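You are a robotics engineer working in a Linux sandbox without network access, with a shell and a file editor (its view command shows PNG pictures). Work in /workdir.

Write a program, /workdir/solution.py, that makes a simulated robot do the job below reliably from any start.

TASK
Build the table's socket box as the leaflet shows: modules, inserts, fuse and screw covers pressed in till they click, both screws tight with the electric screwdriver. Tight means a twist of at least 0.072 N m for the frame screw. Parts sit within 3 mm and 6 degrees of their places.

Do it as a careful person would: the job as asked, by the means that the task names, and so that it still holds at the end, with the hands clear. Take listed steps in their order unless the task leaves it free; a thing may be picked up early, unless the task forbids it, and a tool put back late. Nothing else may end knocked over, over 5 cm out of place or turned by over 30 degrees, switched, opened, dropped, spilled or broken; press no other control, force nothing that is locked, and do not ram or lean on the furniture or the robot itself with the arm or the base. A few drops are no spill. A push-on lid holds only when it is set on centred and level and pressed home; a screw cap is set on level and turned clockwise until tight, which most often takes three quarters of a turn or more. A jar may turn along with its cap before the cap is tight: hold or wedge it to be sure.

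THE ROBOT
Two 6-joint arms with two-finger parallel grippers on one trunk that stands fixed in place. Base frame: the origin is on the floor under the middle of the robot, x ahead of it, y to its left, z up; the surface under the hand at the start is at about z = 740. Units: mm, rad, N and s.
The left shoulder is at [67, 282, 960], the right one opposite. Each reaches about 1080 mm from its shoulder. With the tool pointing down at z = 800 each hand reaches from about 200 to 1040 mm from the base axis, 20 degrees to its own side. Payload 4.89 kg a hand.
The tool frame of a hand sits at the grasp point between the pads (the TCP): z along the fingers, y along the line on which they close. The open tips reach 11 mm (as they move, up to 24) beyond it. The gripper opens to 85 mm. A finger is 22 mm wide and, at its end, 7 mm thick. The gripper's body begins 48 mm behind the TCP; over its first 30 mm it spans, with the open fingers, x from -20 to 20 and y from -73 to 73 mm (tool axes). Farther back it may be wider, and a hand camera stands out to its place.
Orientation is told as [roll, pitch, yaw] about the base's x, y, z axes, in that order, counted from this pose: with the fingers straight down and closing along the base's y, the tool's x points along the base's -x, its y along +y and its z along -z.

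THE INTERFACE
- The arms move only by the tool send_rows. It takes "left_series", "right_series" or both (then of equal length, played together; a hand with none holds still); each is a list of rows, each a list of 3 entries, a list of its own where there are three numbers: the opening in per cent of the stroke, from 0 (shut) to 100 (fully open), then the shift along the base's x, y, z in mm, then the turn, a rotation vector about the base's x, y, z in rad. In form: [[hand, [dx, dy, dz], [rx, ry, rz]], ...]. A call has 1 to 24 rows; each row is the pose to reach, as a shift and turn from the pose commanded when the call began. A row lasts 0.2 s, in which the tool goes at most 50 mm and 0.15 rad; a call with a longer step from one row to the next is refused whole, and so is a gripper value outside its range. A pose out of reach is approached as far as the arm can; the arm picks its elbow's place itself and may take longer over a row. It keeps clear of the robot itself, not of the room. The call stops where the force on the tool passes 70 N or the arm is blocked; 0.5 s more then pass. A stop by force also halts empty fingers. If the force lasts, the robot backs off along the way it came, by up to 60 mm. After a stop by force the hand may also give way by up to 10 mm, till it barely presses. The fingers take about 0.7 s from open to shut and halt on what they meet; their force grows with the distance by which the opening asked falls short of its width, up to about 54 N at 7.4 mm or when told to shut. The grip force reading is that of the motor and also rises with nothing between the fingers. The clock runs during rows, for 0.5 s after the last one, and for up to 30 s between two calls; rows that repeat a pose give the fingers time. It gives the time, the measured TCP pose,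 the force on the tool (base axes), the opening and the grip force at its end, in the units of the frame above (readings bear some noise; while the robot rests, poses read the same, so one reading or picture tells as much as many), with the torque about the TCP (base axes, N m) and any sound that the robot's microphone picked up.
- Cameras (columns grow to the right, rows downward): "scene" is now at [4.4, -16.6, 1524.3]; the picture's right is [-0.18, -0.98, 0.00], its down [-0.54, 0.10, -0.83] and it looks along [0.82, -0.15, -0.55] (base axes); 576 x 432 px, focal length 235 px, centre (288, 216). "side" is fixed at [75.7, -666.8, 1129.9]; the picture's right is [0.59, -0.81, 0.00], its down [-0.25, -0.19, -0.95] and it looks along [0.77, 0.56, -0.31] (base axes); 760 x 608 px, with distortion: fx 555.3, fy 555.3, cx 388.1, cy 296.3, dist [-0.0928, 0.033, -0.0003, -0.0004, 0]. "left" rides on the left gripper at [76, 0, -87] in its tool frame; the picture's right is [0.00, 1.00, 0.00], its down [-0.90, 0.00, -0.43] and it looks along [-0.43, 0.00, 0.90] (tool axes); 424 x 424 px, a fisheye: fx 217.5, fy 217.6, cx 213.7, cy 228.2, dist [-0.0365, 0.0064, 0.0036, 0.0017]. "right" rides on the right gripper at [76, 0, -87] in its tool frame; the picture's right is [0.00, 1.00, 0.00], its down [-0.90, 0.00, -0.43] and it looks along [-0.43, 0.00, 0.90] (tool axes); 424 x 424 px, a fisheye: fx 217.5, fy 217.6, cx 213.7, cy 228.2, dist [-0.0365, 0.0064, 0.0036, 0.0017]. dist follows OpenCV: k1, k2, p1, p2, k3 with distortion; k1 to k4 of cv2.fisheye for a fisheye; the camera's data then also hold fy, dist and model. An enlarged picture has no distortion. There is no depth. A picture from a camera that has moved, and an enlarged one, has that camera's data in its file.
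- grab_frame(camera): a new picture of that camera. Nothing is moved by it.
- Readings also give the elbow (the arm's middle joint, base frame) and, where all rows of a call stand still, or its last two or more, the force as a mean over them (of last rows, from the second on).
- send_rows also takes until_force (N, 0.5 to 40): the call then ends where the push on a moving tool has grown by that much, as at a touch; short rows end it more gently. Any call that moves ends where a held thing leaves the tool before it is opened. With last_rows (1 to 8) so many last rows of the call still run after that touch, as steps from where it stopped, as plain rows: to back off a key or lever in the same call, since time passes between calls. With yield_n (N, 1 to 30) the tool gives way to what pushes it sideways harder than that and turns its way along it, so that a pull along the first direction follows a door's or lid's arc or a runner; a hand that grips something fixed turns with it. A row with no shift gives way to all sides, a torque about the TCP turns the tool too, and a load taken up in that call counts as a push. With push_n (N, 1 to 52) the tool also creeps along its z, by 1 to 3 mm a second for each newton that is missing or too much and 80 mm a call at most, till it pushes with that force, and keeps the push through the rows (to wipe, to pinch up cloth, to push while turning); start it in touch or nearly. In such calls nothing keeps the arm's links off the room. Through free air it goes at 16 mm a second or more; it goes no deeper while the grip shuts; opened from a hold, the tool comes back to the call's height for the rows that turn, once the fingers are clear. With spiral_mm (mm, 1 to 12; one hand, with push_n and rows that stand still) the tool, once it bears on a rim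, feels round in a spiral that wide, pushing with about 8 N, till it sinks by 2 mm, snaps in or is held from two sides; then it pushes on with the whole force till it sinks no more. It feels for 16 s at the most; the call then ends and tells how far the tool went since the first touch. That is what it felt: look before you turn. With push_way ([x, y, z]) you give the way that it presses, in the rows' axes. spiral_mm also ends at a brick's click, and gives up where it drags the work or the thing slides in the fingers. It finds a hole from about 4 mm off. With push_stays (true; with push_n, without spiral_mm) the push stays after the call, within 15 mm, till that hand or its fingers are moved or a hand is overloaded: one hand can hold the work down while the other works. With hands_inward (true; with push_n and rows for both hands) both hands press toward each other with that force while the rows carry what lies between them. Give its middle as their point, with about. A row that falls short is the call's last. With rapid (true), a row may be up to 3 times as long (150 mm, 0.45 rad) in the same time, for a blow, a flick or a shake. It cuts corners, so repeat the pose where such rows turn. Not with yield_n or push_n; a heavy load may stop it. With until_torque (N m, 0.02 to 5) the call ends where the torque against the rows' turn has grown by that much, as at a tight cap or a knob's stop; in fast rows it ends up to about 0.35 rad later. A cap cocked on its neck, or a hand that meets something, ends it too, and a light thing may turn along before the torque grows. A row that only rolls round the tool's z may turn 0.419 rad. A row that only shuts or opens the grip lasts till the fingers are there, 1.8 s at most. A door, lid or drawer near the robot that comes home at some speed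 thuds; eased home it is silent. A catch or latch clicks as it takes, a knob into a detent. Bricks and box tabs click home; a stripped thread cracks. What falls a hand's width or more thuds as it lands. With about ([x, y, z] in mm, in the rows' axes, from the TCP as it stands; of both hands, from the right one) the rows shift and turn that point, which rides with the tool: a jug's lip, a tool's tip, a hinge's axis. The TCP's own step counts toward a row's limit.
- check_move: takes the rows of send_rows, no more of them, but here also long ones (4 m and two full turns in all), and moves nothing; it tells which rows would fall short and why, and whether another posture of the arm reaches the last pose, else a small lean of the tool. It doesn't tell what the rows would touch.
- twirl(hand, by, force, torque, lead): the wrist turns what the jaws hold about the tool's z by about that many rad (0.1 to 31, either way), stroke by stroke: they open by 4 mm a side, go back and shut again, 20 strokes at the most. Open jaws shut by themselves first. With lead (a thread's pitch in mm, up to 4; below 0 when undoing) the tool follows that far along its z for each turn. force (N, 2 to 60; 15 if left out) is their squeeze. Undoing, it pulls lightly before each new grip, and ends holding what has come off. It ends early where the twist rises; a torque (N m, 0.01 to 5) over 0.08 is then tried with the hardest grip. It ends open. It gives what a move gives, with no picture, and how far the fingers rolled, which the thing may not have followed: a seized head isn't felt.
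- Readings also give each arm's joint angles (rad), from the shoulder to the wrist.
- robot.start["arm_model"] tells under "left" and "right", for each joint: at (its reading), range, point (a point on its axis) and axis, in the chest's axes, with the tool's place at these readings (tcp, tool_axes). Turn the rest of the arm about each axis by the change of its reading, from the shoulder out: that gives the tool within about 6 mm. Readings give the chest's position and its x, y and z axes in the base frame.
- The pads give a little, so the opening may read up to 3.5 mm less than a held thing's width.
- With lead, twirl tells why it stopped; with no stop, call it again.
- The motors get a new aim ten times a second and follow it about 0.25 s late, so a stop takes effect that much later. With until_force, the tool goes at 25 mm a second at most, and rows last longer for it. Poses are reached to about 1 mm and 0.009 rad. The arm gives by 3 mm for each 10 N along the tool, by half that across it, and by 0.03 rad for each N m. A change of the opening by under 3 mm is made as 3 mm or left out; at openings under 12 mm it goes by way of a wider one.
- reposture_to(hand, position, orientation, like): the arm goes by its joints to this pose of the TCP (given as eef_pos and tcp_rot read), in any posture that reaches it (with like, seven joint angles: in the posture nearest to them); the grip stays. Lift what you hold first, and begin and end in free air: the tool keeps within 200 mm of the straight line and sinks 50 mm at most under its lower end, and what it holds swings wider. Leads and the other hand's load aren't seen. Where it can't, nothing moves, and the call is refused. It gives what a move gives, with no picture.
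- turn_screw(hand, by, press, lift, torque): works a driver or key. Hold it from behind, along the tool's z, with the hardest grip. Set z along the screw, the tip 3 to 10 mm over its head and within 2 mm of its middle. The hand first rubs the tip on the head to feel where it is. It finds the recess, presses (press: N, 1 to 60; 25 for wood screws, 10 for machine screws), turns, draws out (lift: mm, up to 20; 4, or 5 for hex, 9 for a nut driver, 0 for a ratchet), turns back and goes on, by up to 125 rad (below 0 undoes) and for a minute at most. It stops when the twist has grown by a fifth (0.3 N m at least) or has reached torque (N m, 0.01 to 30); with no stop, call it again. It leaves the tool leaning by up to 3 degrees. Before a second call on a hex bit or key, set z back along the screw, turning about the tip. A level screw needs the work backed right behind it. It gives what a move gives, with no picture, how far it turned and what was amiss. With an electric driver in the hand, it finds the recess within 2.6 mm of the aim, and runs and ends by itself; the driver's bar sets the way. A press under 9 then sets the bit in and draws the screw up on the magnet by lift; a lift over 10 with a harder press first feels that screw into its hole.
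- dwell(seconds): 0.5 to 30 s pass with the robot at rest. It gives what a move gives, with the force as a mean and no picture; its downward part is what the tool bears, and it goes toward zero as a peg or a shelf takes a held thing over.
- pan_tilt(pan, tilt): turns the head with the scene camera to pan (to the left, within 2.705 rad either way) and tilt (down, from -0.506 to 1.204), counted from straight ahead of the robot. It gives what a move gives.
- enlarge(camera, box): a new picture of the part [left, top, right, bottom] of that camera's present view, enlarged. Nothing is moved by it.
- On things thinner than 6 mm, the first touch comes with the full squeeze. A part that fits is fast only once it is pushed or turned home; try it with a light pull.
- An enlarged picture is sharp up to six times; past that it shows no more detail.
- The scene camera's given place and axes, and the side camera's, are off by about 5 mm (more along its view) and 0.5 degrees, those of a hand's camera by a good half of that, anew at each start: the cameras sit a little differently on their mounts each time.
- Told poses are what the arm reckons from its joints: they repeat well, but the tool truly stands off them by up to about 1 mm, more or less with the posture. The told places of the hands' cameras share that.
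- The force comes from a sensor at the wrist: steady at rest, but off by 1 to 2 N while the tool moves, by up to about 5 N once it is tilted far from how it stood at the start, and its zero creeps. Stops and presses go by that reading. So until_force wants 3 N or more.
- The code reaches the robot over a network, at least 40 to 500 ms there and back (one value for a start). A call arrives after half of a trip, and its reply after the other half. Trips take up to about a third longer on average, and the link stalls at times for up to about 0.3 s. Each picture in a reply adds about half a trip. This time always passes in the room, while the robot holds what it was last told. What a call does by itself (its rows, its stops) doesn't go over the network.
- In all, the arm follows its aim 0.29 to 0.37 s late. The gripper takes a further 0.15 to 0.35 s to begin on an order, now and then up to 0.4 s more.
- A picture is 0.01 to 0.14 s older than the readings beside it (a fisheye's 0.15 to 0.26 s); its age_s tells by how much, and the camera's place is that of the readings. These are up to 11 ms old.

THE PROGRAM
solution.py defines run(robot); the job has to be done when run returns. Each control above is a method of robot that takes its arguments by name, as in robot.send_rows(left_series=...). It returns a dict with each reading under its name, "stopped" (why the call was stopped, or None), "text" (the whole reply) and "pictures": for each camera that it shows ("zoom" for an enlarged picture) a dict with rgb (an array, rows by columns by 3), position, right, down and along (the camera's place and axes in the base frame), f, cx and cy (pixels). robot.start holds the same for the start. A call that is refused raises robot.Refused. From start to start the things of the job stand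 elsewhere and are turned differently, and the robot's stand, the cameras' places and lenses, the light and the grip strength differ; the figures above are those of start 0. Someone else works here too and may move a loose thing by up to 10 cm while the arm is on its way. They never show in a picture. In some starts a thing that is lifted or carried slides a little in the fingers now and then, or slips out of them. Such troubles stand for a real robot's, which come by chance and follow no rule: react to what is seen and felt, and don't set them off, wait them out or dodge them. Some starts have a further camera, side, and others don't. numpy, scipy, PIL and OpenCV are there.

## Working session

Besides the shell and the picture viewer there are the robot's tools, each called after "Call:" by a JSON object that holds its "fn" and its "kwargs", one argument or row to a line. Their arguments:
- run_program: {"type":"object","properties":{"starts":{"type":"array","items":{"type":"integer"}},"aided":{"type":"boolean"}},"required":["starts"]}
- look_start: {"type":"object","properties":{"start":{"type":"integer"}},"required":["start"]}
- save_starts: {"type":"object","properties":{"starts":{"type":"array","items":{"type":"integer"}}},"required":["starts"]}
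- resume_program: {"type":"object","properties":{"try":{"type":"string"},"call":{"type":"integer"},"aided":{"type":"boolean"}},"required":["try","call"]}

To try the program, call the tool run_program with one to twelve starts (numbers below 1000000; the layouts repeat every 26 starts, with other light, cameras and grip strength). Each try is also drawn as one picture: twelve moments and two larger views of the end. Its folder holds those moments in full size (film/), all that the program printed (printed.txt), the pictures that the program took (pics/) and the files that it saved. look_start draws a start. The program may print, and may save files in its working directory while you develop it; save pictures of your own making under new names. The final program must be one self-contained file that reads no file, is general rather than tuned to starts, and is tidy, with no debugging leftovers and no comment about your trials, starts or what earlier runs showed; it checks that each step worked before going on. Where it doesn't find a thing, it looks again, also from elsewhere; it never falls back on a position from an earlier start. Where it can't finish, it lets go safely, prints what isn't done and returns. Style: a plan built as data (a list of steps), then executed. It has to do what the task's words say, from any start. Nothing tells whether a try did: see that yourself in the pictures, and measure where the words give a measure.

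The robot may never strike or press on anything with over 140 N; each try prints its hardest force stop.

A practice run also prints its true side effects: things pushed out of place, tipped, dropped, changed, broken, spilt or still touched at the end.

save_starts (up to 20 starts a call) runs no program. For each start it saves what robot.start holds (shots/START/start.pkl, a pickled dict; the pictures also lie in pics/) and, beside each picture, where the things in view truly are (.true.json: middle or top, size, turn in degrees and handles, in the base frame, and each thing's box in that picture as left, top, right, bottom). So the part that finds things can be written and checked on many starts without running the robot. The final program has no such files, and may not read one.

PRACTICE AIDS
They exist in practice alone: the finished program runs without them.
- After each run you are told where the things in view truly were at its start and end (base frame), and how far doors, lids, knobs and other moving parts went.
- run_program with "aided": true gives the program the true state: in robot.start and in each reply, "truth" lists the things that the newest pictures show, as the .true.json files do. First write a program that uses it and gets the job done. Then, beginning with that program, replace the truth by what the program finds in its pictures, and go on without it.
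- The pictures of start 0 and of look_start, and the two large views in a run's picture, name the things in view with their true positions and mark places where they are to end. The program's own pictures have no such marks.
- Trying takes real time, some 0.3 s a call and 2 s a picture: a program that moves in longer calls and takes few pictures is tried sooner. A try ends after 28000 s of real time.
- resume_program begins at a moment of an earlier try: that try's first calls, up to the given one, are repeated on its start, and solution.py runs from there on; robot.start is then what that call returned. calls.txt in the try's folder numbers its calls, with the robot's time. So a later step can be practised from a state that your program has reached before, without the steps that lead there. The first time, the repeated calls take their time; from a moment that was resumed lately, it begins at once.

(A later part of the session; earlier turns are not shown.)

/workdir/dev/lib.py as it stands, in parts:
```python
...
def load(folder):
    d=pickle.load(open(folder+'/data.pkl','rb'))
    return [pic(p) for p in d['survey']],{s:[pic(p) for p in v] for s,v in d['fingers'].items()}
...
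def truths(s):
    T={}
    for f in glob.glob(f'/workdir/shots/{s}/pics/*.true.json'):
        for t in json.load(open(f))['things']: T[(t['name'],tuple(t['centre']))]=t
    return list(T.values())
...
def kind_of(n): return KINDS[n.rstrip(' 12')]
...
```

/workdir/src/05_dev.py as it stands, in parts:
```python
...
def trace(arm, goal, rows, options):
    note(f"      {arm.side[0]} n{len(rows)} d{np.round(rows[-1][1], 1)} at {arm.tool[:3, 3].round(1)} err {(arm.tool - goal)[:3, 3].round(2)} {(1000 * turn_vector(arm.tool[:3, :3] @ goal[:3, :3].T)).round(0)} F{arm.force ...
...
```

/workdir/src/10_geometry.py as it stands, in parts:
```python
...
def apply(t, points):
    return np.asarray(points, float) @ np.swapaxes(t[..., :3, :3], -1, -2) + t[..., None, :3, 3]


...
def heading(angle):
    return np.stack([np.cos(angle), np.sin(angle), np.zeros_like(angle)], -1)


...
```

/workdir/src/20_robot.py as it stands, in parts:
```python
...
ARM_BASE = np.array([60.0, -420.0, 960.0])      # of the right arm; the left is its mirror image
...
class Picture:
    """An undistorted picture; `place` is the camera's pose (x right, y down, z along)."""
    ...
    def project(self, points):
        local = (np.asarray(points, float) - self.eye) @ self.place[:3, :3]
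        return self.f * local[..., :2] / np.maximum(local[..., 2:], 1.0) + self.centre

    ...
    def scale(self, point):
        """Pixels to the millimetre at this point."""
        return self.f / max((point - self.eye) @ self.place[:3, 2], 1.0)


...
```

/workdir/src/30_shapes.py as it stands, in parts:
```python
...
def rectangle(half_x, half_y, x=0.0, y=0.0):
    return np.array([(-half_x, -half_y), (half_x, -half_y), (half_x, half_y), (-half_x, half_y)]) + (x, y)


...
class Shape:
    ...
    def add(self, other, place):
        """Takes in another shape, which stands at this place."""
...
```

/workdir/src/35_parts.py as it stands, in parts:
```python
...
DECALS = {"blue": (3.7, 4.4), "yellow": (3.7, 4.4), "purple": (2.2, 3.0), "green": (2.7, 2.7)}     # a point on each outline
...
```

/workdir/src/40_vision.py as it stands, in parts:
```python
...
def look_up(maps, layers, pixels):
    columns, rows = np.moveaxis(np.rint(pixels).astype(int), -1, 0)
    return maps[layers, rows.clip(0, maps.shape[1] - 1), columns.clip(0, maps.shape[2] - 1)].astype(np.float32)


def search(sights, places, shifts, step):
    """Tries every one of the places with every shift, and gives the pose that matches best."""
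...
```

```bash
cd /workdir; grep -v '^      ' runs/047_start10/trace.txt | cut -c1-170 | head -150
```

```text
  #0 inspect housing 0.81 lead 6.6 [ 1.4  0.9 -0.4] true-est [-0.6 -0.9  0.4] tilt 0/0
ck 34 1 fit in the inlet
  #1 inspect inlet 0.89 lead 8.3 [ 2.2 -0.4 -0.5] true-est [-0.2 -0.   0.5] tilt 0/0
inlet: r w30 30>30 c1.5
  #2 confirm inlet 0.96 [-0.4  0.5 -0.3]
  take: touched None floor 12.8 force [ 2. -1.  1.]
  take: width 30.0 force [ 2. -1.  1.] seat [-0.4 -0.1 -0.1]
  #3 held 0.95 [-0.3 -0.1 -0.1] -0.1 true-est [ 0.2 -0.6  0.2] tilt 1/0
  #4 confirm housing 0.74 [-1.1 -0.3 -0.1]
  line up [ 0.27 -0.03  0.11] 0.005
  in: touched False sunk 11.0 of 10.9 force [ 2. -1.  1.] 
  press left lean 15: first 0.0, at 20 N -0.2 [-4.  2. 21.] 
ck 62 2 fit in the grommet
  #5 inspect grommet 0.97 lead 6.9 [ 0.8 -0.9 -0.6] true-est [0.7 0.2 0.6] tilt 0/0
grommet: r w17 0>0 c0.2
  #6 confirm grommet 0.93 [ 0.5 -0.2 -0.7]
  take: touched None floor 15.1 force [-0. -0.  1.]
  take: width 16.7 force [-0. -1.  1.] seat [0.2 0.2 0.5]
  #7 held 0.86 [-0.  -0.1  0.1] -0.0 true-est [0.5 0.6 0.7] tilt 0/0
  #8 confirm housing 0.88 [-0.6 -0.3 -0.7]
  line up [ 0.91 -0.47  0.04] 0.008
  in: touched False sunk 14.1 of 14.4 force [-0. -0.  0.] 
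  press right lean 0: first -0.4, at 20 N -0.5 [-5. -0. 20.] 
ck 88 3 fit in the switch
  #9 inspect switch 0.97 lead 10.6 [ 0.5  0.1 -0.3] true-est [ 0.1 -0.2  1.3] tilt 0/1
switch: l w45 -15>-15 c0.4
  #10 confirm switch 0.85 [ 0.9 -0.2 -0.6]
  take: touched None floor 28.8 force [0. 0. 0.]
  take: width 44.8 force [0. 0. 0.] seat [ 0.5 -0.3 -0.1]
  #11 held 0.81 [ 0.2 -0.1  0.1] 0.0 true-est [-1.1 -0.1  1.9] tilt 1/0
  #12 confirm housing 0.86 [1.1 0.4 0.1]
  line up [1.27 0.59 0.98] 0.005
  #13 held 0.83 [ 0. -0.  0.] 0.0 true-est [-1.4 -0.5  2. ] tilt 1/0
  #14 confirm housing 0.86 [0.3 0.4 0.1]
  line up [0.28 0.64 0.13] 0.005
  in: touched True sunk 13.9 of 27.1 force [1. 0. 1.] 
  press right lean 30: first 18.2, at 30 N -0.3 [-3. -3. 23.] heard: snap
ck 117 4 fit in the mains 1
  #15 inspect mains 1 0.94 lead 1.7 [ 0.4 -0.7 -0.5] true-est [-0.5 -0.3  0.5] tilt 0/0
mains 1: l w45 -15>-15 c0.6
  #16 confirm mains 1 0.87 [ 0.3 -0.3 -0.6]
  take: touched None floor 31.2 force [1. 0. 2.]
  take: width 44.8 force [1. 1. 1.] seat [-0.  -0.3  0.4]
  #17 held 0.69 [-0.2 -0.  -0.1] -0.0 true-est [-0.7 -0.7  0.3] tilt 0/0
  #18 confirm housing 0.86 [-0.6  0.1 -0.3]
  line up [-1.02  0.29 -0.02] 0.010
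  in: touched True sunk 12.2 of 17.2 force [1. 0. 2.] 
  press right lean 45: first 19.1, at 40 N -1.0 [-5. -8. 36.] heard: snap
ck 145 5 fit in the mains 2
  #19 inspect mains 2 0.92 lead 1.8 [ 0.4 -0.  -0.1] true-est [-0.  -1.1  0.1] tilt 0/1
mains 2: l w45 -15>-15 c0.7
  #20 confirm mains 2 0.84 [ 0.5 -0.6 -0.4]
  take: touched None floor 31.5 force [1. 1. 1.]
  take: width 44.8 force [1. 1. 1.] seat [-0.  -0.4  0.3]
  #21 held 0.69 [ 0.  -0.   0.1] 0.0 true-est [-0.3 -0.9 -0.2] tilt 0/0
  #22 confirm housing 0.82 [-0.6  0.  -0.2]
  line up [-0.23  0.11  0.59] 0.006
  in: touched True sunk 12.4 of 17.2 force [1. 0. 2.] 
  press right lean 0: first 18.1, at 30 N -1.3 [-5. -1. 19.] heard: snap
ck 171 6 fit in the charger
  #23 inspect charger 0.09 lead 0.3 [ 6.7 -7.6  0. ] 
  #24 round charger 0.14 lead 0.1 [ 17.7 -35.5  -1.5] 
found charger 0.92 [922. 218. 762.]
  #28 inspect charger 0.91 lead 9.9 [0.9 0.3 0.3] true-est [-0.3 -0.6 -0.3] tilt 0/0
  #29 round charger 0.92 lead 6.6 [ 1.  -0.2 -0.7] true-est [-0.4 -0.1  0.7] tilt 0/0
charger: l w45 -15>-15 c0.6
  #33 confirm charger 0.94 [ 0.2  0.2 -0.3]
  take: touched None floor 31.6 force [-0.  0.  2.]
  take: width 45.2 force [-0.  0.  2.] seat [-0.2 -0.5  0.4]
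  #34 held 0.83 [ 0.  -0.1  0.1] 0.0 true-est [-0.9 -0.4  0.5] tilt 0/0
  #35 confirm housing 0.84 [ 1.2  0.8 -0.3]
  line up [1.61 0.88 0.2 ] 0.009
  #36 held 0.83 [-0.  -0.   0.1] 0.0 true-est [-0.4 -0.3  0.4] tilt 0/0
  #37 confirm housing 0.83 [-0.1 -0.1 -0.1]
  line up [ 0.01 -0.13  0.29] 0.003
  in: touched True sunk 11.8 of 17.3 force [0. 0. 3.] 
  press right lean 0: first 19.3, at 40 N -0.8 [-6. -3. 36.] heard: snap
ck 255 7 fit carrier the grey carrier
  #38 inspect grey carrier 0.92 lead 9.1 [ 2.  -1.4 -2.3] true-est [-0.8  0.4  2.3] tilt 0/0
  #39 inspect blue insert 0.86 lead 9.7 [ 1.5 -0.9 -0.7] true-est [-0.7  1.3  0.2] tilt 90/90
blue insert: r w17 -30>60 c2.9 via [ 638. -216.] z1
  #40 confirm blue insert 0.78 [-1.2  1.4 -0.6]
  take: touched -0.3 floor 2.9 force [ 0. -0.  2.]
  take: width 16.7 force [ 0. -1.  1.] seat [ 0.5 -0.6  0.1]
  #41 held 0.81 [0.8 0.  0.5] 0.0 true-est [ 0.6 -1.2  0.8] tilt 0/0
  set down True -0.9
  #42 inspect blue insert 0.90 lead 7.9 [ 0.2 -0.6 -0.5] true-est [ 0.5 -0.1  0.5] tilt 0/1
blue insert: l w17 1>0 c0.2
  #43 confirm blue insert 0.86 [ 1.   0.6 -0. ]
  top touch -0.40
  take: touched None floor 23.5 force [0. 0. 2.]
  take: width 16.7 force [0. 0. 2.] seat [-0.2  0.1  0.6]
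  #44 held 0.87 [-0.2  0.  -0.1] -0.0 true-est [-0.1  0.3  0.3] tilt 1/1
  #45 confirm grey carrier 0.65 [-1.6  0.2 -0. ]
  line up [-1.52  0.12  2.4 ] 0.011
  #46 held 0.87 [-0.   0.1  0. ] -0.0 true-est [ 0.3 -0.2  0.3] tilt 1/1
  #47 confirm grey carrier 0.68 [-0.1  0.4 -0.3]
  line up [-0.15  0.01  0.12] 0.002
  pocket 810.40 1.57 
  #48 held 0.85 [-0.  0. -0.] -0.0 true-est [-0.2 -0.4 -0.6] tilt 1/1
  #49 confirm grey carrier 0.88 [ 0.7  0.2 -0.7]
  line up [-0.38 -0.8  -0.27] 0.013
  pocket 809.20 0.87 
  #50 held 0.87 [-0.1 -0.   0. ] -0.0 true-est [-0.4 -0.7 -0.2] tilt 1/0
  set down True -0.0
  #51 inspect grey carrier 0.86 lead 8.0 [-1.   0.4 -1.8] true-est [ 1.2 -0.8  1.8] tilt 0/0
grey carrier: r w45 15>15 c0.3
  #52 confirm grey carrier 0.83 [ 1.5 -0.3 -0.5]
  take: touched None floor 28.8 force [ 2. -1.  1.]
  take: width 44.8 force [ 1. -1.  1.] seat [0.  0.3 0.4]
  #53 held 0.80 [ 0.2 -0.   0.2] -0.0 true-est [-0.3  1.3  0.4] tilt 1/0
  #54 confirm housing 0.94 [-0.8 -1.3 -0.4]
  line up [-0.83 -0.86  0.08] 0.009
  in: touched True sunk 12.5 of 26.8 force [-1. -0.  1.] 
  press right lean 0: first 18.6, at 30 N -0.5 [-4. -2. 21.] heard: snap
ck 347 8 fit carrier the beige carrier
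  #55 inspect beige carrier 0.91 lead 9.1 [ 1.5 -1.2 -0.7] true-est [-1.  -0.2  0.7] tilt 0/0
  #56 inspect purple insert 0.92 lead 4.3 [ 1.6 -0.9 -0.6] true-est [-0.2  0.5  0.1] tilt 90/90
purple insert: l w17 -30>60 c2.8 via [814.  72.] z1
  #57 confirm purple insert 0.91 [-0.2  1.5 -0.6]
  take: touched 0.4 floor 2.9 force [1. 1. 3.]
  take: width 16.7 force [1. 1. 2.] seat [ 0.7 -0.6 -0. ]
  #58 held 0.87 [-0.3 -0.   0.6] 1.4 true-est [-1.2 -0.7 -0. ] tilt 1/1
  set down True 0.4
  #59 inspect purple insert 0.69 lead 5.8 [-0.1 -0.9 -1.5] true-est [-0.8 -0.6  1.5] tilt 0/0
  #60 round purple insert 0.84 lead 5.4 [-0.  -1.1 -0.5] true-est [-0.9 -0.4  0.5] tilt 0/0
purple insert: l w15 0>0 c0.2
  #64 confirm purple insert 0.77 [-0.   0.2 -0.8]
  top touch 0.30
  take: touched None floor 22.8 force [1. 1. 1.]
  take: width 14.8 force [1. 2. 1.] seat [-0.   1.   0.2]
  #65 held 0.87 [-0.9  0.1  1.9] 4.0 true-est [-1.6 -0.6  1.8] tilt 0/4
  #66 confirm beige carrier 0.89 [-0.8  0.7 -0.4]
  line up [-1.57  1.12  2.35] 0.073
  #67 held 0.88 [-0.   0.  -0.1] 0.0 true-est [-1.9 -0.2  1.9] tilt 4/0
  #68 confirm beige carrier 0.88 [ 0.1  0.2 -1.1]
  line up [ 0.11 -0.38 -0.18] 0.006
  #69 held 0.87 [-0.1 -0.   0. ] 0.0 true-est [-1.5 -0.7  2.2] tilt 4/0
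  set down True -1.5
  #70 inspect beige carrier 0.94 lead 10.3 [ 0.9  0.6 -0.1] true-est [ 0.1 -1.6  0.1] tilt 0/0
  #71 inspect purple insert 0.83 lead 1.8 [ 0.2  0.6 -0.1] true-est [-0.1 -1.5  0.1] tilt 0/1
purple insert: l w15 1>0 c0.2
  #72 confirm purple insert 0.78 [ 0.7 -0.9 -0.4]
  top touch 0.25
  take: touched None floor 23.0 force [1. 1. 1.]
  take: width 14.8 force [1. 1. 1.] seat [-0.1 -0.8 -0.6]
  #73 held 0.73 [-0.2 -0.2 -0.2] 0.0 true-est [-0.2 -0.4  0.6] tilt 2/0
  #74 confirm beige carrier 0.89 [-0.  -0.7 -0.4]
  line up [ 0.56  0.24 -0.77] 0.006
  pocket 809.50 0.97 
```

```bash
cd /workdir; cat runs/048_start5/printed.txt | cut -c1-200 | head -20; cat runs/049_start11/printed.txt | cut -c1-200 | head -20; cat dev/t31.py dev/t32.py | head -60
```

```text
0 pocket 0 (17, 1, 0.3) protrudes 2.90 over 0.10 w 15.2 ff 0.3 dz 1.6 F [-1.  1.  3.] lifted True w 14.8
    down None
1 pocket 1 (17, 1, 0.3) protrudes -0.30 over 1.00 w 14.8 ff 0.0 dz 0.0 F [-1.  0.  1.] lifted True w 14.8
    down 0.7
2 pocket 0 (17, 0, 0.3) protrudes 2.90 over 0.10 w 0.0 ff 47.9 dz 2.8 F [-1.  1.  6.] lifted True w 0.0
3 pocket 0 (17, 0, 0.3) protrudes -0.00 over 0.60 w 0.0 ff 48.1 dz 0.0 F [-0.  0.  1.] lifted True w 0.0
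4 pocket 0 (15, 1, 0.3) protrudes 3.09 over 1.00 w 13.2 ff 1.5 dz 0.6 F [0. 0. 3.] lifted True w 12.8
    down None
5 pocket 1 (15, 1, 0.3) protrudes -0.11 over 0.60 w 12.8 ff 0.0 dz 0.0 F [-0.  0.  2.] lifted True w 12.8
    down 2.7
6 pocket 0 (15, 0, 0.3) protrudes -0.31 over 1.10 w 0.0 ff 48.1 dz 0.0 F [0. 1. 1.] lifted True w 0.0
7 pocket 0 (15, 0, 0.3) protrudes -0.11 over 0.90 w 0.0 ff 47.7 dz 0.0 F [-0.  1.  1.] lifted True w 0.0
8 pocket 0 (17, 1, 0.9) protrudes 0.10 over 1.70 w 14.8 ff 0.0 dz 0.1 F [0. 0. 2.] lifted True w 14.8
    down None
9 pocket 1 (17, 1, 0.9) protrudes -0.20 over 1.00 w 14.8 ff 0.1 dz 0.0 F [-1.  1.  2.] lifted True w 14.8
    down 2.5
10 pocket 0 (17, 0, 0.9) protrudes -0.30 over 0.80 w 0.0 ff 48.3 dz 0.1 F [-1.  2.  1.] lifted True w 0.0
11 pocket 0 (17, 0, 0.9) protrudes -0.40 over 0.80 w 0.0 ff 47.9 dz 0.0 F [-0.  1.  1.] lifted True w 0.0
12 pocket 0 (17, 1, 1.4) protrudes -0.20 over 2.00 w 14.8 ff 0.1 dz 0.0 F [-1.  1.  1.] lifted True w 14.8
    down None
0 pocket 0 (17, 0, 0.2) protrudes 2.90 over -0.10 w 16.8 ff 49.8 dz 0.3 F [-0.  1.  1.] lifted True w 16.8 ff 49.6 down None
1 pocket 1 (17, 0, 0.2) protrudes 4.00 over -0.20 w 16.8 ff 50.0 dz 0.3 F [0. 1. 1.] lifted True w 16.8 ff 49.5 down None
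2 pocket 0 (15, 0, 0.2) protrudes 2.99 over 0.00 w 14.4 ff 50.4 dz 0.2 F [0. 1. 1.] lifted True w 14.4 ff 49.9 down None
3 pocket 1 (15, 0, 0.2) protrudes 4.19 over 0.10 w 14.4 ff 50.1 dz 0.2 F [ 0.  1. -0.] lifted True w 14.4 ff 49.9 down None
4 pocket 0 (17, 1, 0.2) protrudes 3.20 over 0.10 w 17.2 ff 18.4 dz 0.2 F [0. 1. 0.] lifted True w 17.2 ff 18.6 down None
5 pocket 1 (17, 1, 0.2) protrudes 4.10 over 0.10 w 16.8 ff 19.0 dz 0.1 F [ 1.  1. -0.] lifted True w 16.8 ff 18.8 down None
6 pocket 0 (15, 1, 0.2) protrudes 2.79 over 0.00 w 14.4 ff 18.2 dz 0.3 F [ 0.  1. -0.] lifted True w 14.4 ff 18.2 down None
7 pocket 1 (15, 1, 0.2) protrudes 4.49 over 0.20 w 14.8 ff 17.5 dz 0.3 F [1. 1. 0.] lifted True w 14.8 ff 18.3 down None
8 pocket 0 (17, 0, 0.7) protrudes 3.10 over 0.10 w 16.8 ff 49.5 dz 0.3 F [1. 1. 0.] lifted True w 16.8 ff 49.6 down None
9 pocket 1 (17, 0, 0.7) protrudes 4.00 over 0.20 w 16.8 ff 49.8 dz 0.1 F [-0.  0.  2.] lifted True w 16.8 ff 49.6 down None
10 pocket 0 (15, 0, 0.7) protrudes 3.09 over 0.30 w 14.4 ff 49.7 dz 0.1 F [1. 1. 0.] lifted True w 14.4 ff 49.8 down None
11 pocket 1 (15, 0, 0.7) protrudes 3.99 over 0.10 w 14.8 ff 49.6 dz 0.0 F [ 1.  1. -0.] lifted True w 14.8 ff 49.9 down None
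12 pocket 0 (17, 1, 0.7) protrudes 2.80 over 0.90 w 14.4 ff 1.0 dz 2.0 F [0. 1. 4.] lifted True w 14.4 ff 0.1 
13 pocket 0 (17, 1, 0.7) protrudes 2.90 over 0.80 w 14.0 ff 0.1 dz 2.0 F [1. 2. 3.] lifted True w 14.0 ff 0.2 
14 pocket 0 (17, 0, 1.2) protrudes 2.90 over 1.00 w 0.0 ff 40.0 dz 2.0 F [1. 1. 0.] lifted False w 0.0 ff 40.3 
15 pocket 0 (17, 0, 1.2) protrudes 2.80 over 1.00 w 0.0 ff 40.0 dz 1.7 F [-0.  1.  4.] lifted False w 0.0 ff 40.2 
exec(open('/workdir/dev/lib.py').read())
import re
Y={1:(-30,137),2:(92,-5),3:(33,-47),4:(28,-8),5:(101,-47),7:(-108,-161),8:(-89,-45),9:(96,-14),10:(29,-112),11:(-51,-85),12:(149,93)}
ims=[];labels=[];acc=[]
for s,ys in Y.items():
    tr=open(f'runs/047_start{s}/trace.txt').read()
    for name,y in zip(('grey','beige'),ys):
        m=re.search(rf'#(\d+) inspect {name} carrier',tr)
        if not m: continue
        v,sh,g,P,l=replay(f'047_start{s}/',int(m.group(1))) if False else (None,)*5
        d=pickle.load(open(f'runs/047_start{s}/d{int(m.group(1)):03d}.pkl','rb')); p=Picture(**d['picture']); P=d['place']
        yaw=math.degrees(math.atan2(P[1,0],P[0,0]))
        if math.cos(math.radians(yaw-y))<0: P=P@pose(axes=turn(math.pi*Z))
        u=np.linspace(-25,25,200); G=np.dstack([*np.meshgrid(u,-u),np.full((200,200),22.)])
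        im=sample(p.rgb,p.project(apply(P,G.reshape(-1,3))).reshape(200,200,2)).astype('f4')
        med=np.median(im[15:50,20:180]); acc.append(im.mean(2)/med)
        ims.append(np.clip(128+(im-med)*3,0,255).astype('u1')); labels.append(f'{s} {name}')
A=np.mean(acc,0); ims.append(np.dstack([np.clip(128+(A-1)*800,0,255).astype('u1')]*3)); labels.append('mean')
D=A-A[::-1,::-1]; ims.append(np.dstack([np.clip(128+D*800,0,255).astype('u1')]*3)); labels.append('diff')
sheet(ims,6,labels=labels)
exec(open('/workdir/dev/lib.py').read())
import re
ims=[];labels=[]
for f in sorted(glob.glob('runs/047_start*/trace.txt'))+sorted(glob.glob('runs/045_start*/trace.txt')):
    seen=set()
    for m in re.finditer(r'#(\d+) inspect (\w+) insert (\S+) .*?(tilt (\d+)/\d+)?$',open(f).read(),re.M):
        key=(m.group(2),m.group(5))
        if key in seen or float(m.group(3))<0.6: continue
        seen.add(key)
        d=pickle.load(open(f[:-9]+f'd{int(m.group(1)):03d}.pkl','rb')); p=Picture(**d['picture']); P=d['place']
        e=np.sign(P[:3,2]@(p.eye-P[:3,3]))
        u=np.linspace(-9,9,90); G=np.dstack([*np.meshgrid(u,-u),np.full((90,90),13.*e)])
        im=sample(p.rgb,p.project(apply(P,G.reshape(-1,3))).reshape(90,90,2))
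        ims.append((255*(im/255.)**0.7).astype('u1')); labels.append(f"{f.split('start')[1][:-10]} {'+' if e>0 else '-'} {m.group(5)}")
sheet(ims,12,labels=labels)
```

```bash
cd /workdir; python3 dev/t32.py && python3 -c "
import cv2; im=cv2.imread('pics/m.png'); print(im.shape); cv2.imwrite('pics/m.png',cv2.resize(im,None,fx=1.3,fy=1.3))"
```

```text
(360, 1080, 3)
```

View /workdir/pics/m.png

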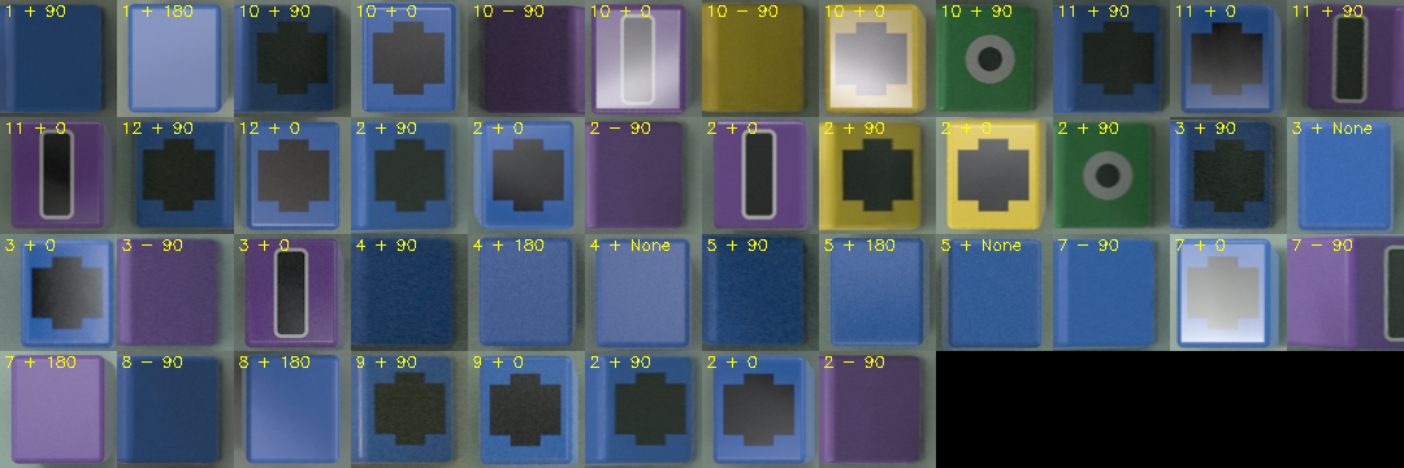

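```bash
cd /workdir; cat > dev/t33.py <<'EOF'
exec(open('/workdir/dev/lib.py').read())
import re
def rng_map(p,sig=1.5,k=9):
    s=cv2.GaussianBlur(np.float32(p.rgb),(0,0),sig)
    r=cv2.morphologyEx(s,cv2.MORPH_GRADIENT,np.ones((k,k)))
    return np.linalg.norm(r,axis=2)/(s.mean(2)+40)
for f in sorted(glob.glob('runs/047_start*/trace.txt'))+sorted(glob.glob('runs/045_start*/trace.txt')):
    seen=set()
    for m in re.finditer(r'#(\d+) inspect (\w+) insert (\S+) .*?(tilt (\d+)/\d+)?$',open(f).read(),re.M):
        key=(m.group(2),m.group(5))
        if key in seen or float(m.group(3))<0.6: continue
        seen.add(key)
        d=pickle.load(open(f[:-9]+f'd{int(m.group(1)):03d}.pkl','rb')); p=Picture(**d['picture']); P=d['place']
        e=np.sign(P[:3,2]@(p.eye-P[:3,3]))
        pts=apply(P,np.column_stack([rectangle(*DECALS[m.group(2)]),np.full(4,13*e)]))
        print(f.split('start')[1][:-10],m.group(2),e,m.group(5),f'{p.scale(P[:3,3]):.1f}',look_up(rng_map(p)[None],0,p.project(pts)),look_up(rng_map(p,2,11)[None],0,p.project(pts)))
for what in ('inlet','mains \d','grey carrier'):
  for f in sorted(glob.glob('runs/047_start*/trace.txt')):
    m=re.search(rf'#(\d+) inspect ({what}) (0\.[6-9])',open(f).read(),re.M)
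    if not m: continue
    d=pickle.load(open(f[:-9]+f'd{int(m.group(1)):03d}.pkl','rb')); p=Picture(**d['picture']); P=d['place']
    T=[t for t in kind_of(m.group(2)).shape.tells if 'edge' in t[2]]
    pts=apply(P,np.array([t[0] for t in T]))
    print(f.split('start')[1][:-10],m.group(2),f'{p.scale(P[:3,3]):.1f}',look_up(rng_map(p)[None],0,p.project(pts)))
EOF
python3 dev/t33.py
```

```text
1 blue 1.0 90 7.0 [0.02 0.02 0.02 0.02] [0.02 0.02 0.02 0.02]
1 blue 1.0 180 6.7 [0.02 0.01 0.02 0.01] [0.02 0.01 0.02 0.01]
10 blue 1.0 90 7.1 [0.29 0.36 0.39 0.46] [0.41 0.45 0.46 0.49]
10 blue 1.0 0 6.6 [0.78 0.74 0.74 0.79] [0.82 0.79 0.78 0.82]
10 purple -1.0 90 7.1 [0.05 0.05 0.03 0.04] [0.04 0.04 0.03 0.03]
10 purple 1.0 0 6.5 [0.14 0.21 0.42 0.11] [0.2  0.2  0.39 0.31]
10 yellow -1.0 90 7.1 [0.05 0.05 0.07 0.03] [0.06 0.07 0.08 0.03]
10 yellow 1.0 0 6.6 [0.15 0.4  0.47 0.39] [0.15 0.44 0.48 0.42]
10 green 1.0 90 7.1 [0.63 1.01 1.02 0.72] [0.66 1.   1.06 0.74]
11 blue 1.0 90 7.2 [0.42 0.59 0.62 0.51] [0.52 0.62 0.63 0.58]
11 blue 1.0 0 6.6 [0.51 0.53 0.67 0.69] [0.58 0.6  0.79 0.78]
11 purple 1.0 90 7.3 [0.61 1.33 1.42 0.53] [0.58 1.1  1.22 0.52]
11 purple 1.0 0 6.6 [1.78 0.95 1.01 2.18] [1.5  0.91 0.99 1.79]
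12 blue 1.0 90 7.4 [0.37 0.57 0.7  0.5 ] [0.51 0.7  0.77 0.59]
12 blue 1.0 0 6.7 [0.67 0.72 0.67 0.55] [0.72 0.78 0.75 0.65]
2 blue 1.0 90 7.0 [0.54 0.53 0.64 0.59] [0.69 0.68 0.75 0.71]
2 blue 1.0 0 6.5 [0.87 0.72 0.77 0.74] [0.94 0.81 0.84 0.78]
2 purple -1.0 90 7.2 [0.05 0.07 0.03 0.05] [0.05 0.07 0.04 0.05]
2 purple 1.0 0 6.5 [1.77 1.05 1.07 1.57] [1.52 1.02 1.03 1.38]
2 yellow 1.0 90 7.0 [0.62 0.61 0.85 0.76] [0.82 0.8  0.92 0.86]
2 yellow 1.0 0 6.5 [1.   0.92 0.87 0.92] [1.07 1.01 0.93 0.98]
2 green 1.0 90 7.1 [0.64 0.97 0.98 0.68] [0.65 0.95 0.94 0.69]
3 blue 1.0 90 7.1 [0.46 0.53 0.42 0.38] [0.56 0.58 0.5  0.48]
3 blue 1.0 None 6.6 [0.03 0.03 0.02 0.03] [0.02 0.02 0.02 0.02]
3 blue 1.0 0 6.6 [1.04 0.89 0.81 0.6 ] [1.14 0.92 0.83 0.76]
3 purple -1.0 90 7.1 [0.04 0.09 0.06 0.05] [0.04 0.07 0.06 0.04]
3 purple 1.0 0 6.6 [1.79 0.95 1.1  1.85] [1.43 0.9  1.05 1.54]
4 blue 1.0 90 7.2 [0.08 0.11 0.08 0.09] [0.07 0.09 0.06 0.07]
4 blue 1.0 180 6.8 [0.05 0.06 0.05 0.06] [0.03 0.05 0.04 0.04]
4 blue 1.0 None 6.7 [0.04 0.05 0.03 0.04] [0.03 0.04 0.03 0.04]
5 blue 1.0 90 6.8 [0.1  0.1  0.08 0.09] [0.11 0.08 0.06 0.09]
5 blue 1.0 180 6.6 [0.07 0.05 0.06 0.06] [0.09 0.06 0.06 0.05]
5 blue 1.0 None 6.6 [0.04 0.04 0.07 0.04] [0.03 0.03 0.05 0.03]
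7 blue -1.0 90 7.5 [0.03 0.04 0.03 0.03] [0.02 0.04 0.02 0.02]
7 blue 1.0 0 6.7 [0.26 0.31 0.32 0.34] [0.28 0.33 0.36 0.38]
7 purple -1.0 90 7.3 [0.04 0.28 0.36 0.03] [0.05 0.37 0.44 0.02]
7 purple 1.0 180 6.9 [0.03 0.03 0.03 0.02] [0.03 0.02 0.03 0.02]
8 blue -1.0 90 7.0 [0.03 0.03 0.02 0.06] [0.03 0.03 0.02 0.06]
8 blue 1.0 180 6.7 [0.06 0.07 0.02 0.06] [0.07 0.08 0.02 0.07]
9 blue 1.0 90 6.9 [0.43 0.33 0.67 0.7 ] [0.57 0.51 0.72 0.76]
9 blue 1.0 0 6.6 [0.92 1.02 0.84 0.86] [0.98 1.06 0.91 0.94]
2 blue 1.0 90 7.1 [0.47 0.89 0.94 0.65] [0.63 0.92 0.96 0.75]
2 blue 1.0 0 6.5 [0.75 0.72 0.78 0.7 ] [0.82 0.77 0.87 0.81]
2 purple -1.0 90 7.2 [0.03 0.06 0.04 0.05] [0.03 0.07 0.05 0.05]
0 inlet 7.0 [0.53 0.03 0.1  0.04 0.51 0.03]
1 inlet 6.9 [0.44 0.09 0.23 0.08 0.8  0.07]
10 inlet 6.9 [0.43 0.04 0.32 0.04 0.46 0.04]
11 inlet 6.5 [0.4  0.06 0.35 0.05 0.34 0.04]
12 inlet 6.9 [0.62 0.08 0.25 0.06 0.48 0.06]
2 inlet 6.7 [0.49 0.21 0.45 0.1  0.42 0.07]
3 inlet 6.9 [0.75 0.07 0.24 0.05 0.51 0.07]
4 inlet 6.7 [0.58 0.05 0.18 0.08 0.23 0.08]
5 inlet 6.6 [0.65 0.09 0.31 0.09 0.66 0.09]
7 inlet 6.9 [0.32 0.04 0.22 0.04 0.39 0.04]
8 inlet 7.0 [0.75 0.09 0.22 0.08 0.45 0.09]
9 inlet 7.0 [0.51 0.08 0.35 0.09 0.59 0.09]
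1 mains 1 4.0 [0.28 0.22 0.17 0.12 0.29 0.51 0.58 0.31]
10 mains 1 3.9 [0.26 0.16 0.4  0.5  0.4  0.26 0.44 0.49]
11 mains 1 4.0 [0.4  0.37 0.79 0.34 0.26 0.08 0.17 0.29]
12 mains 1 3.9 [0.46 0.43 0.58 0.9  0.39 0.29 0.06 0.3 ]
2 mains 1 3.8 [0.88 0.59 0.39 0.09 0.18 0.38 0.54 0.34]
3 mains 1 3.9 [0.46 0.25 0.35 0.47 0.45 0.25 0.43 0.27]
4 mains 1 4.0 [0.33 0.22 0.25 0.15 0.33 0.48 0.42 0.29]
5 mains 1 3.9 [0.23 0.3  0.28 0.32 0.54 0.46 0.33 0.17]
7 mains 1 4.0 [0.39 0.45 0.46 0.52 0.47 0.34 0.13 0.21]
8 mains 1 4.0 [0.41 0.54 0.57 0.52 0.45 0.09 0.2  0.11]
9 mains 1 3.9 [0.36 0.48 0.6  0.42 0.63 0.28 0.25 0.1 ]
1 grey carrier 4.0 [1.52 0.6  1.45 1.43 1.43 0.59 1.05 0.85]
10 grey carrier 4.0 [0.76 1.25 0.66 1.02 0.81 1.22 1.18 1.28]
11 grey carrier 3.8 [1.06 1.06 1.16 1.3  1.23 1.04 0.91 0.88]
12 grey carrier 4.0 [1.44 1.48 1.26 1.16 1.25 0.98 1.01 0.83]
2 grey carrier 4.1 [1.35 1.14 0.9  0.86 1.39 1.21 1.02 1.01]
3 grey carrier 4.0 [0.66 1.21 0.87 0.94 0.62 1.3  1.05 1.29]
4 grey carrier 3.9 [0.93 1.23 1.   0.79 0.91 0.98 1.17 1.13]
5 grey carrier 4.1 [1.93 0.68 0.87 0.87 1.94 0.7  0.64 0.66]
7 grey carrier 3.8 [1.36 0.76 1.59 0.63 1.49 0.94 1.65 1.45]
8 grey carrier 3.9 [1.89 0.9  1.35 1.38 1.8  0.95 1.07 0.96]
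9 grey carrier 3.9 [0.9  1.44 1.17 1.34 0.94 1.46 1.12 1.11]/workdir/dev/t33.py:17: SyntaxWarning: invalid escape sequence '\d'
  for what in ('inlet','mains \d','grey carrier'):
```

```bash
cd /workdir; for s in 2 10; do grep -v '^      ' runs/047_start$s/trace.txt | sed -n '/fit in the frame/,$p' | cut -c1-170 | grep -v draw | head -100; done
```

```text
ck 771 14 fit in the frame
  #124 inspect frame 0.88 lead 16.9 [ 0.7 -1.4  0. ] true-est [ 0.2 -0.2 -0.5] tilt 0/0
frame: r w56 0>0 c0.7
  #125 confirm frame 0.83 [-0.2 -4.4 -0.7]
  take: touched -1.0 floor 3.2 force [-0.  1.  3.]
  take: width 56.0 force [-1.  1.  2.] seat [ 0.2  0.1 -0.3]
  #126 held 0.78 [ 0.  -0.1 -0.1] 0.0 true-est [-0.3  4.2  1.7] tilt 0/0
  #127 confirm housing 0.81 [ 0.  -0.5 -0.4]
  line up [-0.4  -0.24 -0.23] 0.004
  in: touched True sunk 6.2 of 12.8 force [0. 2. 1.] 
  press left lean 0: first 0.5, at 20 N 0.4 [-6.  2. 22.] 
  press right lean 0: first 12.4, at 52 N 1.9 [-15.  -9.  52.] 
  press left lean 0: first 0.4, at 20 N 0.2 [-5.  2. 20.] 
  press right lean 0: first -1.2, at 20 N -1.2 [-6.  0. 19.] 
ck 861 15 put in the screw 1
  #128 inspect screw 1 0.55 lead 2.4 [ 0.7 -1.  -0.2] 
  #129 round screw 1 0.56 lead 3.1 [ 1.7 -1.8 -0.6] 
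screw 1: r w9 -6>-6 c4.0 via [734.   8.] z0
  #133 confirm screw 1 0.60 [-1.7  0.2 -0.1]
  take: touched -0.5 floor 1.9 force [-0.  1.  4.]
  take: width 8.7 force [-1.  1.  2.] seat [ 0.2  0.3 -0.6]
  #134 held 0.65 [-0.4  0.1 -0.3] -0.0 
  set down True -0.6
  #135 inspect screw 1 0.45 lead 1.1 [ 0.8 -0.4 -0.1] 
  #136 round screw 1 0.61 lead 3.6 [-0.3  0.8 -0.8] 
screw 1: r w9 9>9 c3.9 via [734.   8.] z0
  #140 confirm screw 1 0.65 [ 0.1 -0.7  0.1]
  take: touched -0.6 floor 2.1 force [-1.  1.  3.]
  take: width 8.7 force [-0.  1.  2.] seat [-0.6 -0.1 -0.1]
  #141 held 0.34 [-0.1 -0.  -0.1] -0.0 
  set down True -0.6
  #142 inspect screw 1 0.47 lead 0.7 [ 0.2  0.8 -0. ] 
  #143 round screw 1 0.61 lead 3.5 [ 1.1  0.7 -0.3] 
screw 1: l w9 51>-30 c2.1
  #147 confirm screw 1 0.61 [-0.9 -0.1 -0.2]
  take: touched 0.2 floor 0.7 force [-2. -3.  2.]
  take: width 8.7 force [-2. -3.  2.] seat [ 0.6  0.1 -0.1]
  #148 held 0.49 [0.4 0.1 0.2] 0.0 
  #149 confirm housing 0.77 [ 0.8 -0.9 -0.5]
  base 0.61 [ 0.2 -0.5  0.2]
  line up [ 1.32 -1.68  0.09] 0.003
  #150 held 0.59 [0.5 0.  0.3] 0.0 
  #151 confirm housing 0.74 [-0.2 -0.1 -0.8]
  base 0.69 [ 0.1 -0.4  0. ]
  line up [ 0.57 -1.17  0.54] 0.004
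  in: touched False sunk 5.6 of 6.3 force [-1. -1.  1.] 
ck 965 16 put in the screw 2
  #152 inspect screw 2 0.65 lead 2.5 [0.2 0.2 0.1] true-est [ 0.8 -0.1 -0.9] tilt 81/81
screw 2: r w9 51>-30 c2.0
  #153 confirm screw 2 0.53 [ 0.1  0.7 -0.1]
  take: touched -0.3 floor 0.8 force [-1.  1.  3.]
  take: width 8.7 force [-1.  2.  2.] seat [-0.4  0.1  0.1]
  #154 held 0.65 [-0.1 -0.  -0. ] -0.0 true-est [ 0.6 -0.   0.3] tilt 0/0
  #155 confirm housing 0.68 [-0.6  0.7 -0.9]
  base 0.75 [-0.4  0.7  0.1]
  line up [-0.81  1.79 -0.17] 0.004
  #156 held 0.63 [-0. -0.  0.] -0.0 true-est [ 0.6 -0.3  0.9] tilt 0/0
  #157 confirm housing 0.73 [-0.4  0.3 -0.6]
  base 0.73 [-0.1 -0.  -0. ]
  line up [ 0.26  0.76 -0.36] 0.006
  in: touched False sunk 5.4 of 5.3 force [0. 1. 4.] 
ck 987 17 tighten the screw 1
driver: r w42 -15>-15 c0.4
  #158 confirm driver 0.88 [ 0.7  0.3 -1.2]
  take: touched None floor 188.9 force [-0.  1.  3.]
  take: width 42.0 force [-1.  2.  3.] seat [-0.2  1.1 -0.2]
  bit height 1.9
  #159 head housing 0.79 [-8.9  6.7  0. ]
  #160 head driver 0.71 [-2.5 -0.6  0. ] [ 6.  0. -9.]
  tighten nudge (0, 0, 0) at [ 0.5 -0.5] depth 0.5 height 6.5  [-0.7  1.4  0.4]
  tighten nudge (-2, 0, 0) at [-1.5 -0.3] depth 1.7 height 0.1 heard: click [ 0.  -0.2  8.1]
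ck 1022 18 tighten the screw 2
  bit height 0.1
  #161 head housing 0.77 [-9.1 10.1 -0. ]
  #162 head driver 0.77 [ 0.3  0.3 -0. ] [ 0. -0. -9.]
  tighten nudge (0, 0, 0) at [ 0.3 -0.6] depth 2.9 height -0.2 heard: click [-1.4  1.7  9.4]
ck 1043 19 put in the driver
  bit height 0.7
  #163 head stand 0.69 [-12.3  12.9   0. ]
  #164 head driver 0.62 [-3.5  1.7  0. ] [  2.  -1. -63.]
  in: touched True sunk 0.4 of 67.0 force [-0.  1.  1.] 
  push 1: sunk 0.4 moved [-0.2  0.1  0. ]  
  push 1: sunk 64.1 moved [ -0.8   0.3 -63.8]  it sank and bears again, or i 
ck 1055 20 fit in the cover 1
  #165 inspect cover 1 0.98 lead 19.5 [-0.4 -0.4 -0. ] 
cover 1: l w16 0>0 c0.5
  #166 confirm cover 1 0.91 [ 0.3 -0.5  0.6]
  take: touched -0.1 floor 3.4 force [-0. -1.  2.]
  take: width 15.7 force [-0. -0.  0.] seat [-0.1  0.3 -0.4]
  #167 held 0.78 [-0.2  0.  -0.2] -0.0 
  #168 confirm housing 0.83 [ 0.8 -0.7 -0.1]
  base 0.89 [-0.3  0.1  0.1]
  line up [-0.46 -0.17  0.3 ] 0.005
  in: touched True sunk 2.1 of 4.8 force [-0. -0.  1.] 
  press left lean 0: first 1.5, at 30 N -0.4 [-9.  2. 31.] heard: snap
ck 1086 21 fit in the cover 2
  #169 inspect cover 2 0.98 lead 19.6 [ 0.2 -1.4  0.2] 
cover 2: r w16 0>0 c0.5
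  #170 confirm cover 2 0.88 [-0.1  0.5  0.3]
  take: touched -0.6 floor 3.2 force [-1.  0.  4.]
ck 753 14 fit in the frame
  #120 inspect frame 0.84 lead 16.3 [ 0.6 -2.5 -0.2] true-est [ 0.   2.4 -0.3] tilt 0/0
frame: r w56 0>0 c0.7
  #121 confirm frame 0.84 [ 0.  -1.3 -0.5]
  take: touched -0.8 floor 3.4 force [ 0. -0.  1.]
  take: width 56.0 force [-0. -0. -0.] seat [-0.4 -1.  -0.1]
  #122 held 0.75 [ 0.  -0.  -0.1] 0.0 true-est [0.9 4.  1.9] tilt 0/0
  #123 confirm housing 0.86 [-0.1  0.6 -1.1]
  line up [-0.24 -0.17  0.36] 0.008
  in: touched True sunk 3.5 of 12.9 force [-1.  0. -1.] 
  push 0: sunk 5.8 moved [-0.4  0.6 -2.3]  
  press right lean 0: first 12.9, at 52 N 5.3 [-17. -14.  52.] 
  press right lean 0: first -0.6, at 20 N -0.7 [-6. -1. 20.] 
  press left lean 15: first 0.6, at 20 N 0.5 [-3.  3. 21.] 
ck 837 15 put in the screw 1
  #124 inspect screw 1 0.48 lead 1.2 [ 1.3  1.3 -0. ] true-est [-0.9  1.   0.3] tilt 80/81
  #125 round screw 1 0.55 lead 2.3 [ 0.7  1.5 -0.2] true-est [-0.3  0.8  0.4] tilt 80/81
screw 1: r w9 51>-30 c2.1
  #129 confirm screw 1 0.66 [-0.4  0.5  0.4]
  take: touched -0.3 floor 1.2 force [ 3. -3.  2.]
  take: width 8.4 force [ 2. -3.  2.] seat [0.6 0.6 0.2]
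  #130 held 0.76 [0.3 0.2 1.1] -1.6 true-est [0.3 0.3 0.7] tilt 1/2
  #131 confirm housing 0.79 [ 0.3 -0.6 -0.9]
  base 0.77 [0.1 0.3 0.1]
  line up [-0.14 -0.47  1.06] 0.024
  #132 held 0.76 [-0.  0.  0.] -0.0 true-est [-0.6  0.2  0.7] tilt 1/0
  #133 confirm housing 0.82 [-0.8  0.2 -0.3]
  base 0.76 [-0.1  0.1  0.2]
  line up [ 0.1  -0.6   0.32] 0.006
  in: touched False sunk 7.5 of 7.0 force [ 1. -1.  1.] 
ck 875 16 put in the screw 2
  #134 inspect screw 2 0.49 lead 1.0 [ 1.5  0.5 -0.2] 
  #135 round screw 2 0.58 lead 2.3 [ 2.3  1.5 -1.7] 
screw 2: r w9 6>6 c4.3 via [ 734. -104.] z0
  #139 confirm screw 2 0.60 [-0.3  1.   0.1]
  take: touched -0.7 floor 2.6 force [ 0. -0.  0.]
  take: width 9.1 force [1. 0. 0.] seat [ 0.3  0.8 -0.6]
  #140 held 0.45 [-0.2 -0.1 -0.2] -0.0 
  set down True -0.8
  #141 inspect screw 2 0.52 lead 1.5 [-0.5  0.4  0.1] 
  #142 round screw 2 0.60 lead 3.2 [-0.3  1.4 -0.4] 
screw 2: l w9 51>-30 c2.1
  #146 confirm screw 2 0.62 [-0.2 -0.5  0.1]
  take: touched 0.5 floor 0.9 force [0. 2. 1.]
  take: width 8.7 force [0. 2. 0.] seat [-0.1  0.3 -0. ]
  #147 held 0.72 [-0.1  0.1 -0.1] 0.0 
  #148 confirm housing 0.69 [ 2.4  1.2 -0.2]
  base 0.74 [-0.2 -0.  -0. ]
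  line up [ 2.22  1.25 -0.01] 0.004
  #149 held 0.71 [-0.   0.  -0.1] 0.0 
  #150 confirm housing 0.72 [ 0.4  0.2 -0.2]
  base 0.73 [-0.7  0.2 -0. ]
  line up [ 0.14 -0.75 -0.07] 0.006
  in: touched False sunk 5.6 of 5.3 force [1. 2. 1.] 
ck 946 17 tighten the screw 1
driver: r w42 30>30 c1.2
  #151 confirm driver 0.79 [ 0.6 -0.8 -0.4]
  take: touched None floor 184.4 force [ 1. -2.  1.]
  take: width 42.0 force [ 0. -2.  1.] seat [-1.3 -1.1  0.1]
  bit height 1.1
  #152 head housing 0.85 [ 1.6 -2.5  0. ]
  #153 head driver 0.85 [-2.   1.4  0. ] [  6.  -1. -26.]
  tighten nudge (0, 0, 0) at [-0.3  0.9] depth 0.7 height 6.3  [ 1.5 -2.6 -1.8]
  tighten nudge (-2, 0, 0) at [-1.6 -1.1] depth 1.3 height 0.7 heard: click [ 0.9 -2.2  8.2]
ck 980 18 tighten the screw 2
  bit height -0.2
  #154 head stand 0.91 [-1.1 -2.3  0. ]
  #155 head driver 0.66 [-0.9 -1.3  0. ] [  3.  -1. -10.]
  in: touched True sunk 64.1 of 67.0 force [ 1. -2. -1.] 
driver: r w42 30>30 c1.2
  #156 confirm driver 0.80 [ 6.5 -3.3 -0.3]
  take: touched None floor 184.5 force [ 1. -2.  0.]
  take: width 42.4 force [ 1. -2.  0.] seat [-0.4 -0.1 -0. ]
  bit height 1.1
  #157 head housing 0.85 [ 2.8 -0.7 -0. ]
  #158 head driver 0.83 [-3.  -0.2  0. ] [  6.   1. -13.]
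  tighten nudge (0, 0, 0) at [0.8 0.1] depth -0.6 height 7.6  [ 1.5 -1.8 -0.9]
  tighten nudge (-2, 0, 0) at [-1.4 -0.2] depth 8.0 height -1.0  [ 1.  -2.5 -0.7]
  tighten nudge (2, 0, 0) at [ 2.7 -0.5] depth 7.8 height -0.8  [ 0.9 -2.5 -1.3]
  tighten nudge (-4, 0, 0) at [-3.8  2.1] depth 7.7 height -0.7  [ 1.6 -2.4 -1.4]
  tighten nudge (4, 0, 0) at [ 3.7 -0.2] depth -1.1 height 8.1  [ 1.6 -1.8 -0.8]
  tighten nudge (-6, 0, 0) at [-5.4  0.5] depth 7.5 height -0.5  [ 2.2 -1.8 -0.7]
  tighten nudge (6, 0, 0) at [ 5.4 -0.5] depth -0.6 height 7.6  [ 1.4 -2.1 -1.4]
  tighten nudge (0, 1.5, 0) at [0.1 0.9] depth 7.6 height -0.6  [ 0.6 -1.9 -1.3]
  tighten nudge (-2, 1.5, 0) at [-2.2  0.8] depth 7.6 height -0.6  [ 1.7 -1.8 -0.8]
  tighten nudge (2, 1.5, 0) at [3.  2.1] depth -1.2 height 8.2  [ 1.7 -1.9 -0.8]
  tighten nudge (-4, 1.5, 0) at [-3.7  0.4] depth 7.5 height -0.5  [ 1.1 -2.  -1.5]
  tighten nudge (4, 1.5, 0) at [3.9 0.7] depth 1.6 height 0.5 heard: click [ 0.5 -1.7  8.6]
ck 1116 19 put in the driver
  bit height 0.2
  #159 head stand 0.90 [-0.8 -2.   0. ]
  #160 head driver 0.68 [-2.7 -1.9 -0. ] [ -4.   2. -15.]
  in: touched True sunk 10.0 of 67.1 force [ 2. -2. -1.] 
  push 0: sunk 15.0 moved [ 0.   0.1 -5. ]  
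  push 0: sunk 30.8 moved [  0.1   0.2 -15.8]  
  push 0: sunk 46.6 moved [  0.1   0.  -15.8]  
  push 0: sunk 60.4 moved [ -0.4  -0.2 -13.8]  
ck 1130 20 fit in the cover 1
  #161 inspect cover 1 0.98 lead 19.7 [ 2.2 -0.2  0.3] 
cover 1: r w16 0>0 c0.5
```

```bash
cd /workdir; ls shots; python3 - <<'EOF'
exec(open('/workdir/dev/lib.py').read())
for t in truths(3): print(t['name'],t['centre'],t.get('size'),t.get('yaw'),t.get('tilt'))
for s in range(26):
    T={t['name']:t for t in truths(s)}
    h=[t for n,t in T.items() if n.startswith('socket')]
    d=[t for n,t in T.items() if 'driver' in n]
    if h and d:
        h=h[0]; c=np.array(h['centre']); u=heading(np.radians(h['yaw']))
        ends=[c+k*155*u for k in (-1,1)]; ends.sort(key=lambda e:-e[1])
        print(s,c.round(0),round(h['yaw']),'left screw from right base',round(np.linalg.norm((ends[0]-ARM_BASE)[:2])),'far',round(max(np.linalg.norm(np.abs((c+k*179*u+m*28*np.cross(u,Z))[:2])-np.abs(ARM_BASE[:2])) for k in np.linspace(-1,1,9) for m in (-1,1))),'driver',np.round(d[0]['centre']),round(np.linalg.norm((d[0]['centre']-ARM_BASE)[:2])),round(d[0]['yaw']))
EOF
```

```text
0
1
10
11
12
13
14
15
16
17
18
19
2
20
21
22
23
24
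25
3
4
5
6
7
8
9
socket box housing [865.0, 67.0, 760.0] [358.0, 56.0, 40.0] 86.0 0
power inlet [690.0, -316.0, 753.0] [17.0, 30.0, 26.0] 99.0 0
cable grommet [985.0, 26.0, 753.0] [17.0, 30.0, 26.0] 126.0 0
trim frame [715.0, 81.0, 745.0] [358.0, 56.0, 11.0] -88.0 0
switch module [811.0, 404.0, 763.0] [45.0, 45.0, 47.0] -111.0 0
mains module [670.0, 369.0, 762.0] [45.0, 45.0, 44.0] 57.0 0
mains module [774.0, 576.0, 762.0] [45.0, 45.0, 44.0] 11.0 0
charger module [826.0, 322.0, 762.0] [45.0, 45.0, 44.0] 136.0 0
grey jack carrier [953.0, 323.0, 762.0] [45.0, 45.0, 44.0] 33.0 0
beige jack carrier [1043.0, 446.0, 762.0] [45.0, 45.0, 44.0] -47.0 0
blue network insert [929.0, -354.0, 747.0] [15.0, 17.0, 26.0] 39.0 90
yellow network insert [933.0, -297.0, 747.0] [15.0, 17.0, 26.0] 155.0 90
purple video insert [732.0, -137.0, 747.0] [15.0, 17.0, 26.0] 151.0 90
green audio insert [787.0, -41.0, 747.0] [15.0, 17.0, 26.0] 177.0 90
fuse carrier [652.0, -88.0, 746.0] [12.0, 12.0, 28.0] -141.0 90
frame screw [957.0, -16.0, 744.0] [9.0, 9.0, 20.0] -31.0 80
```

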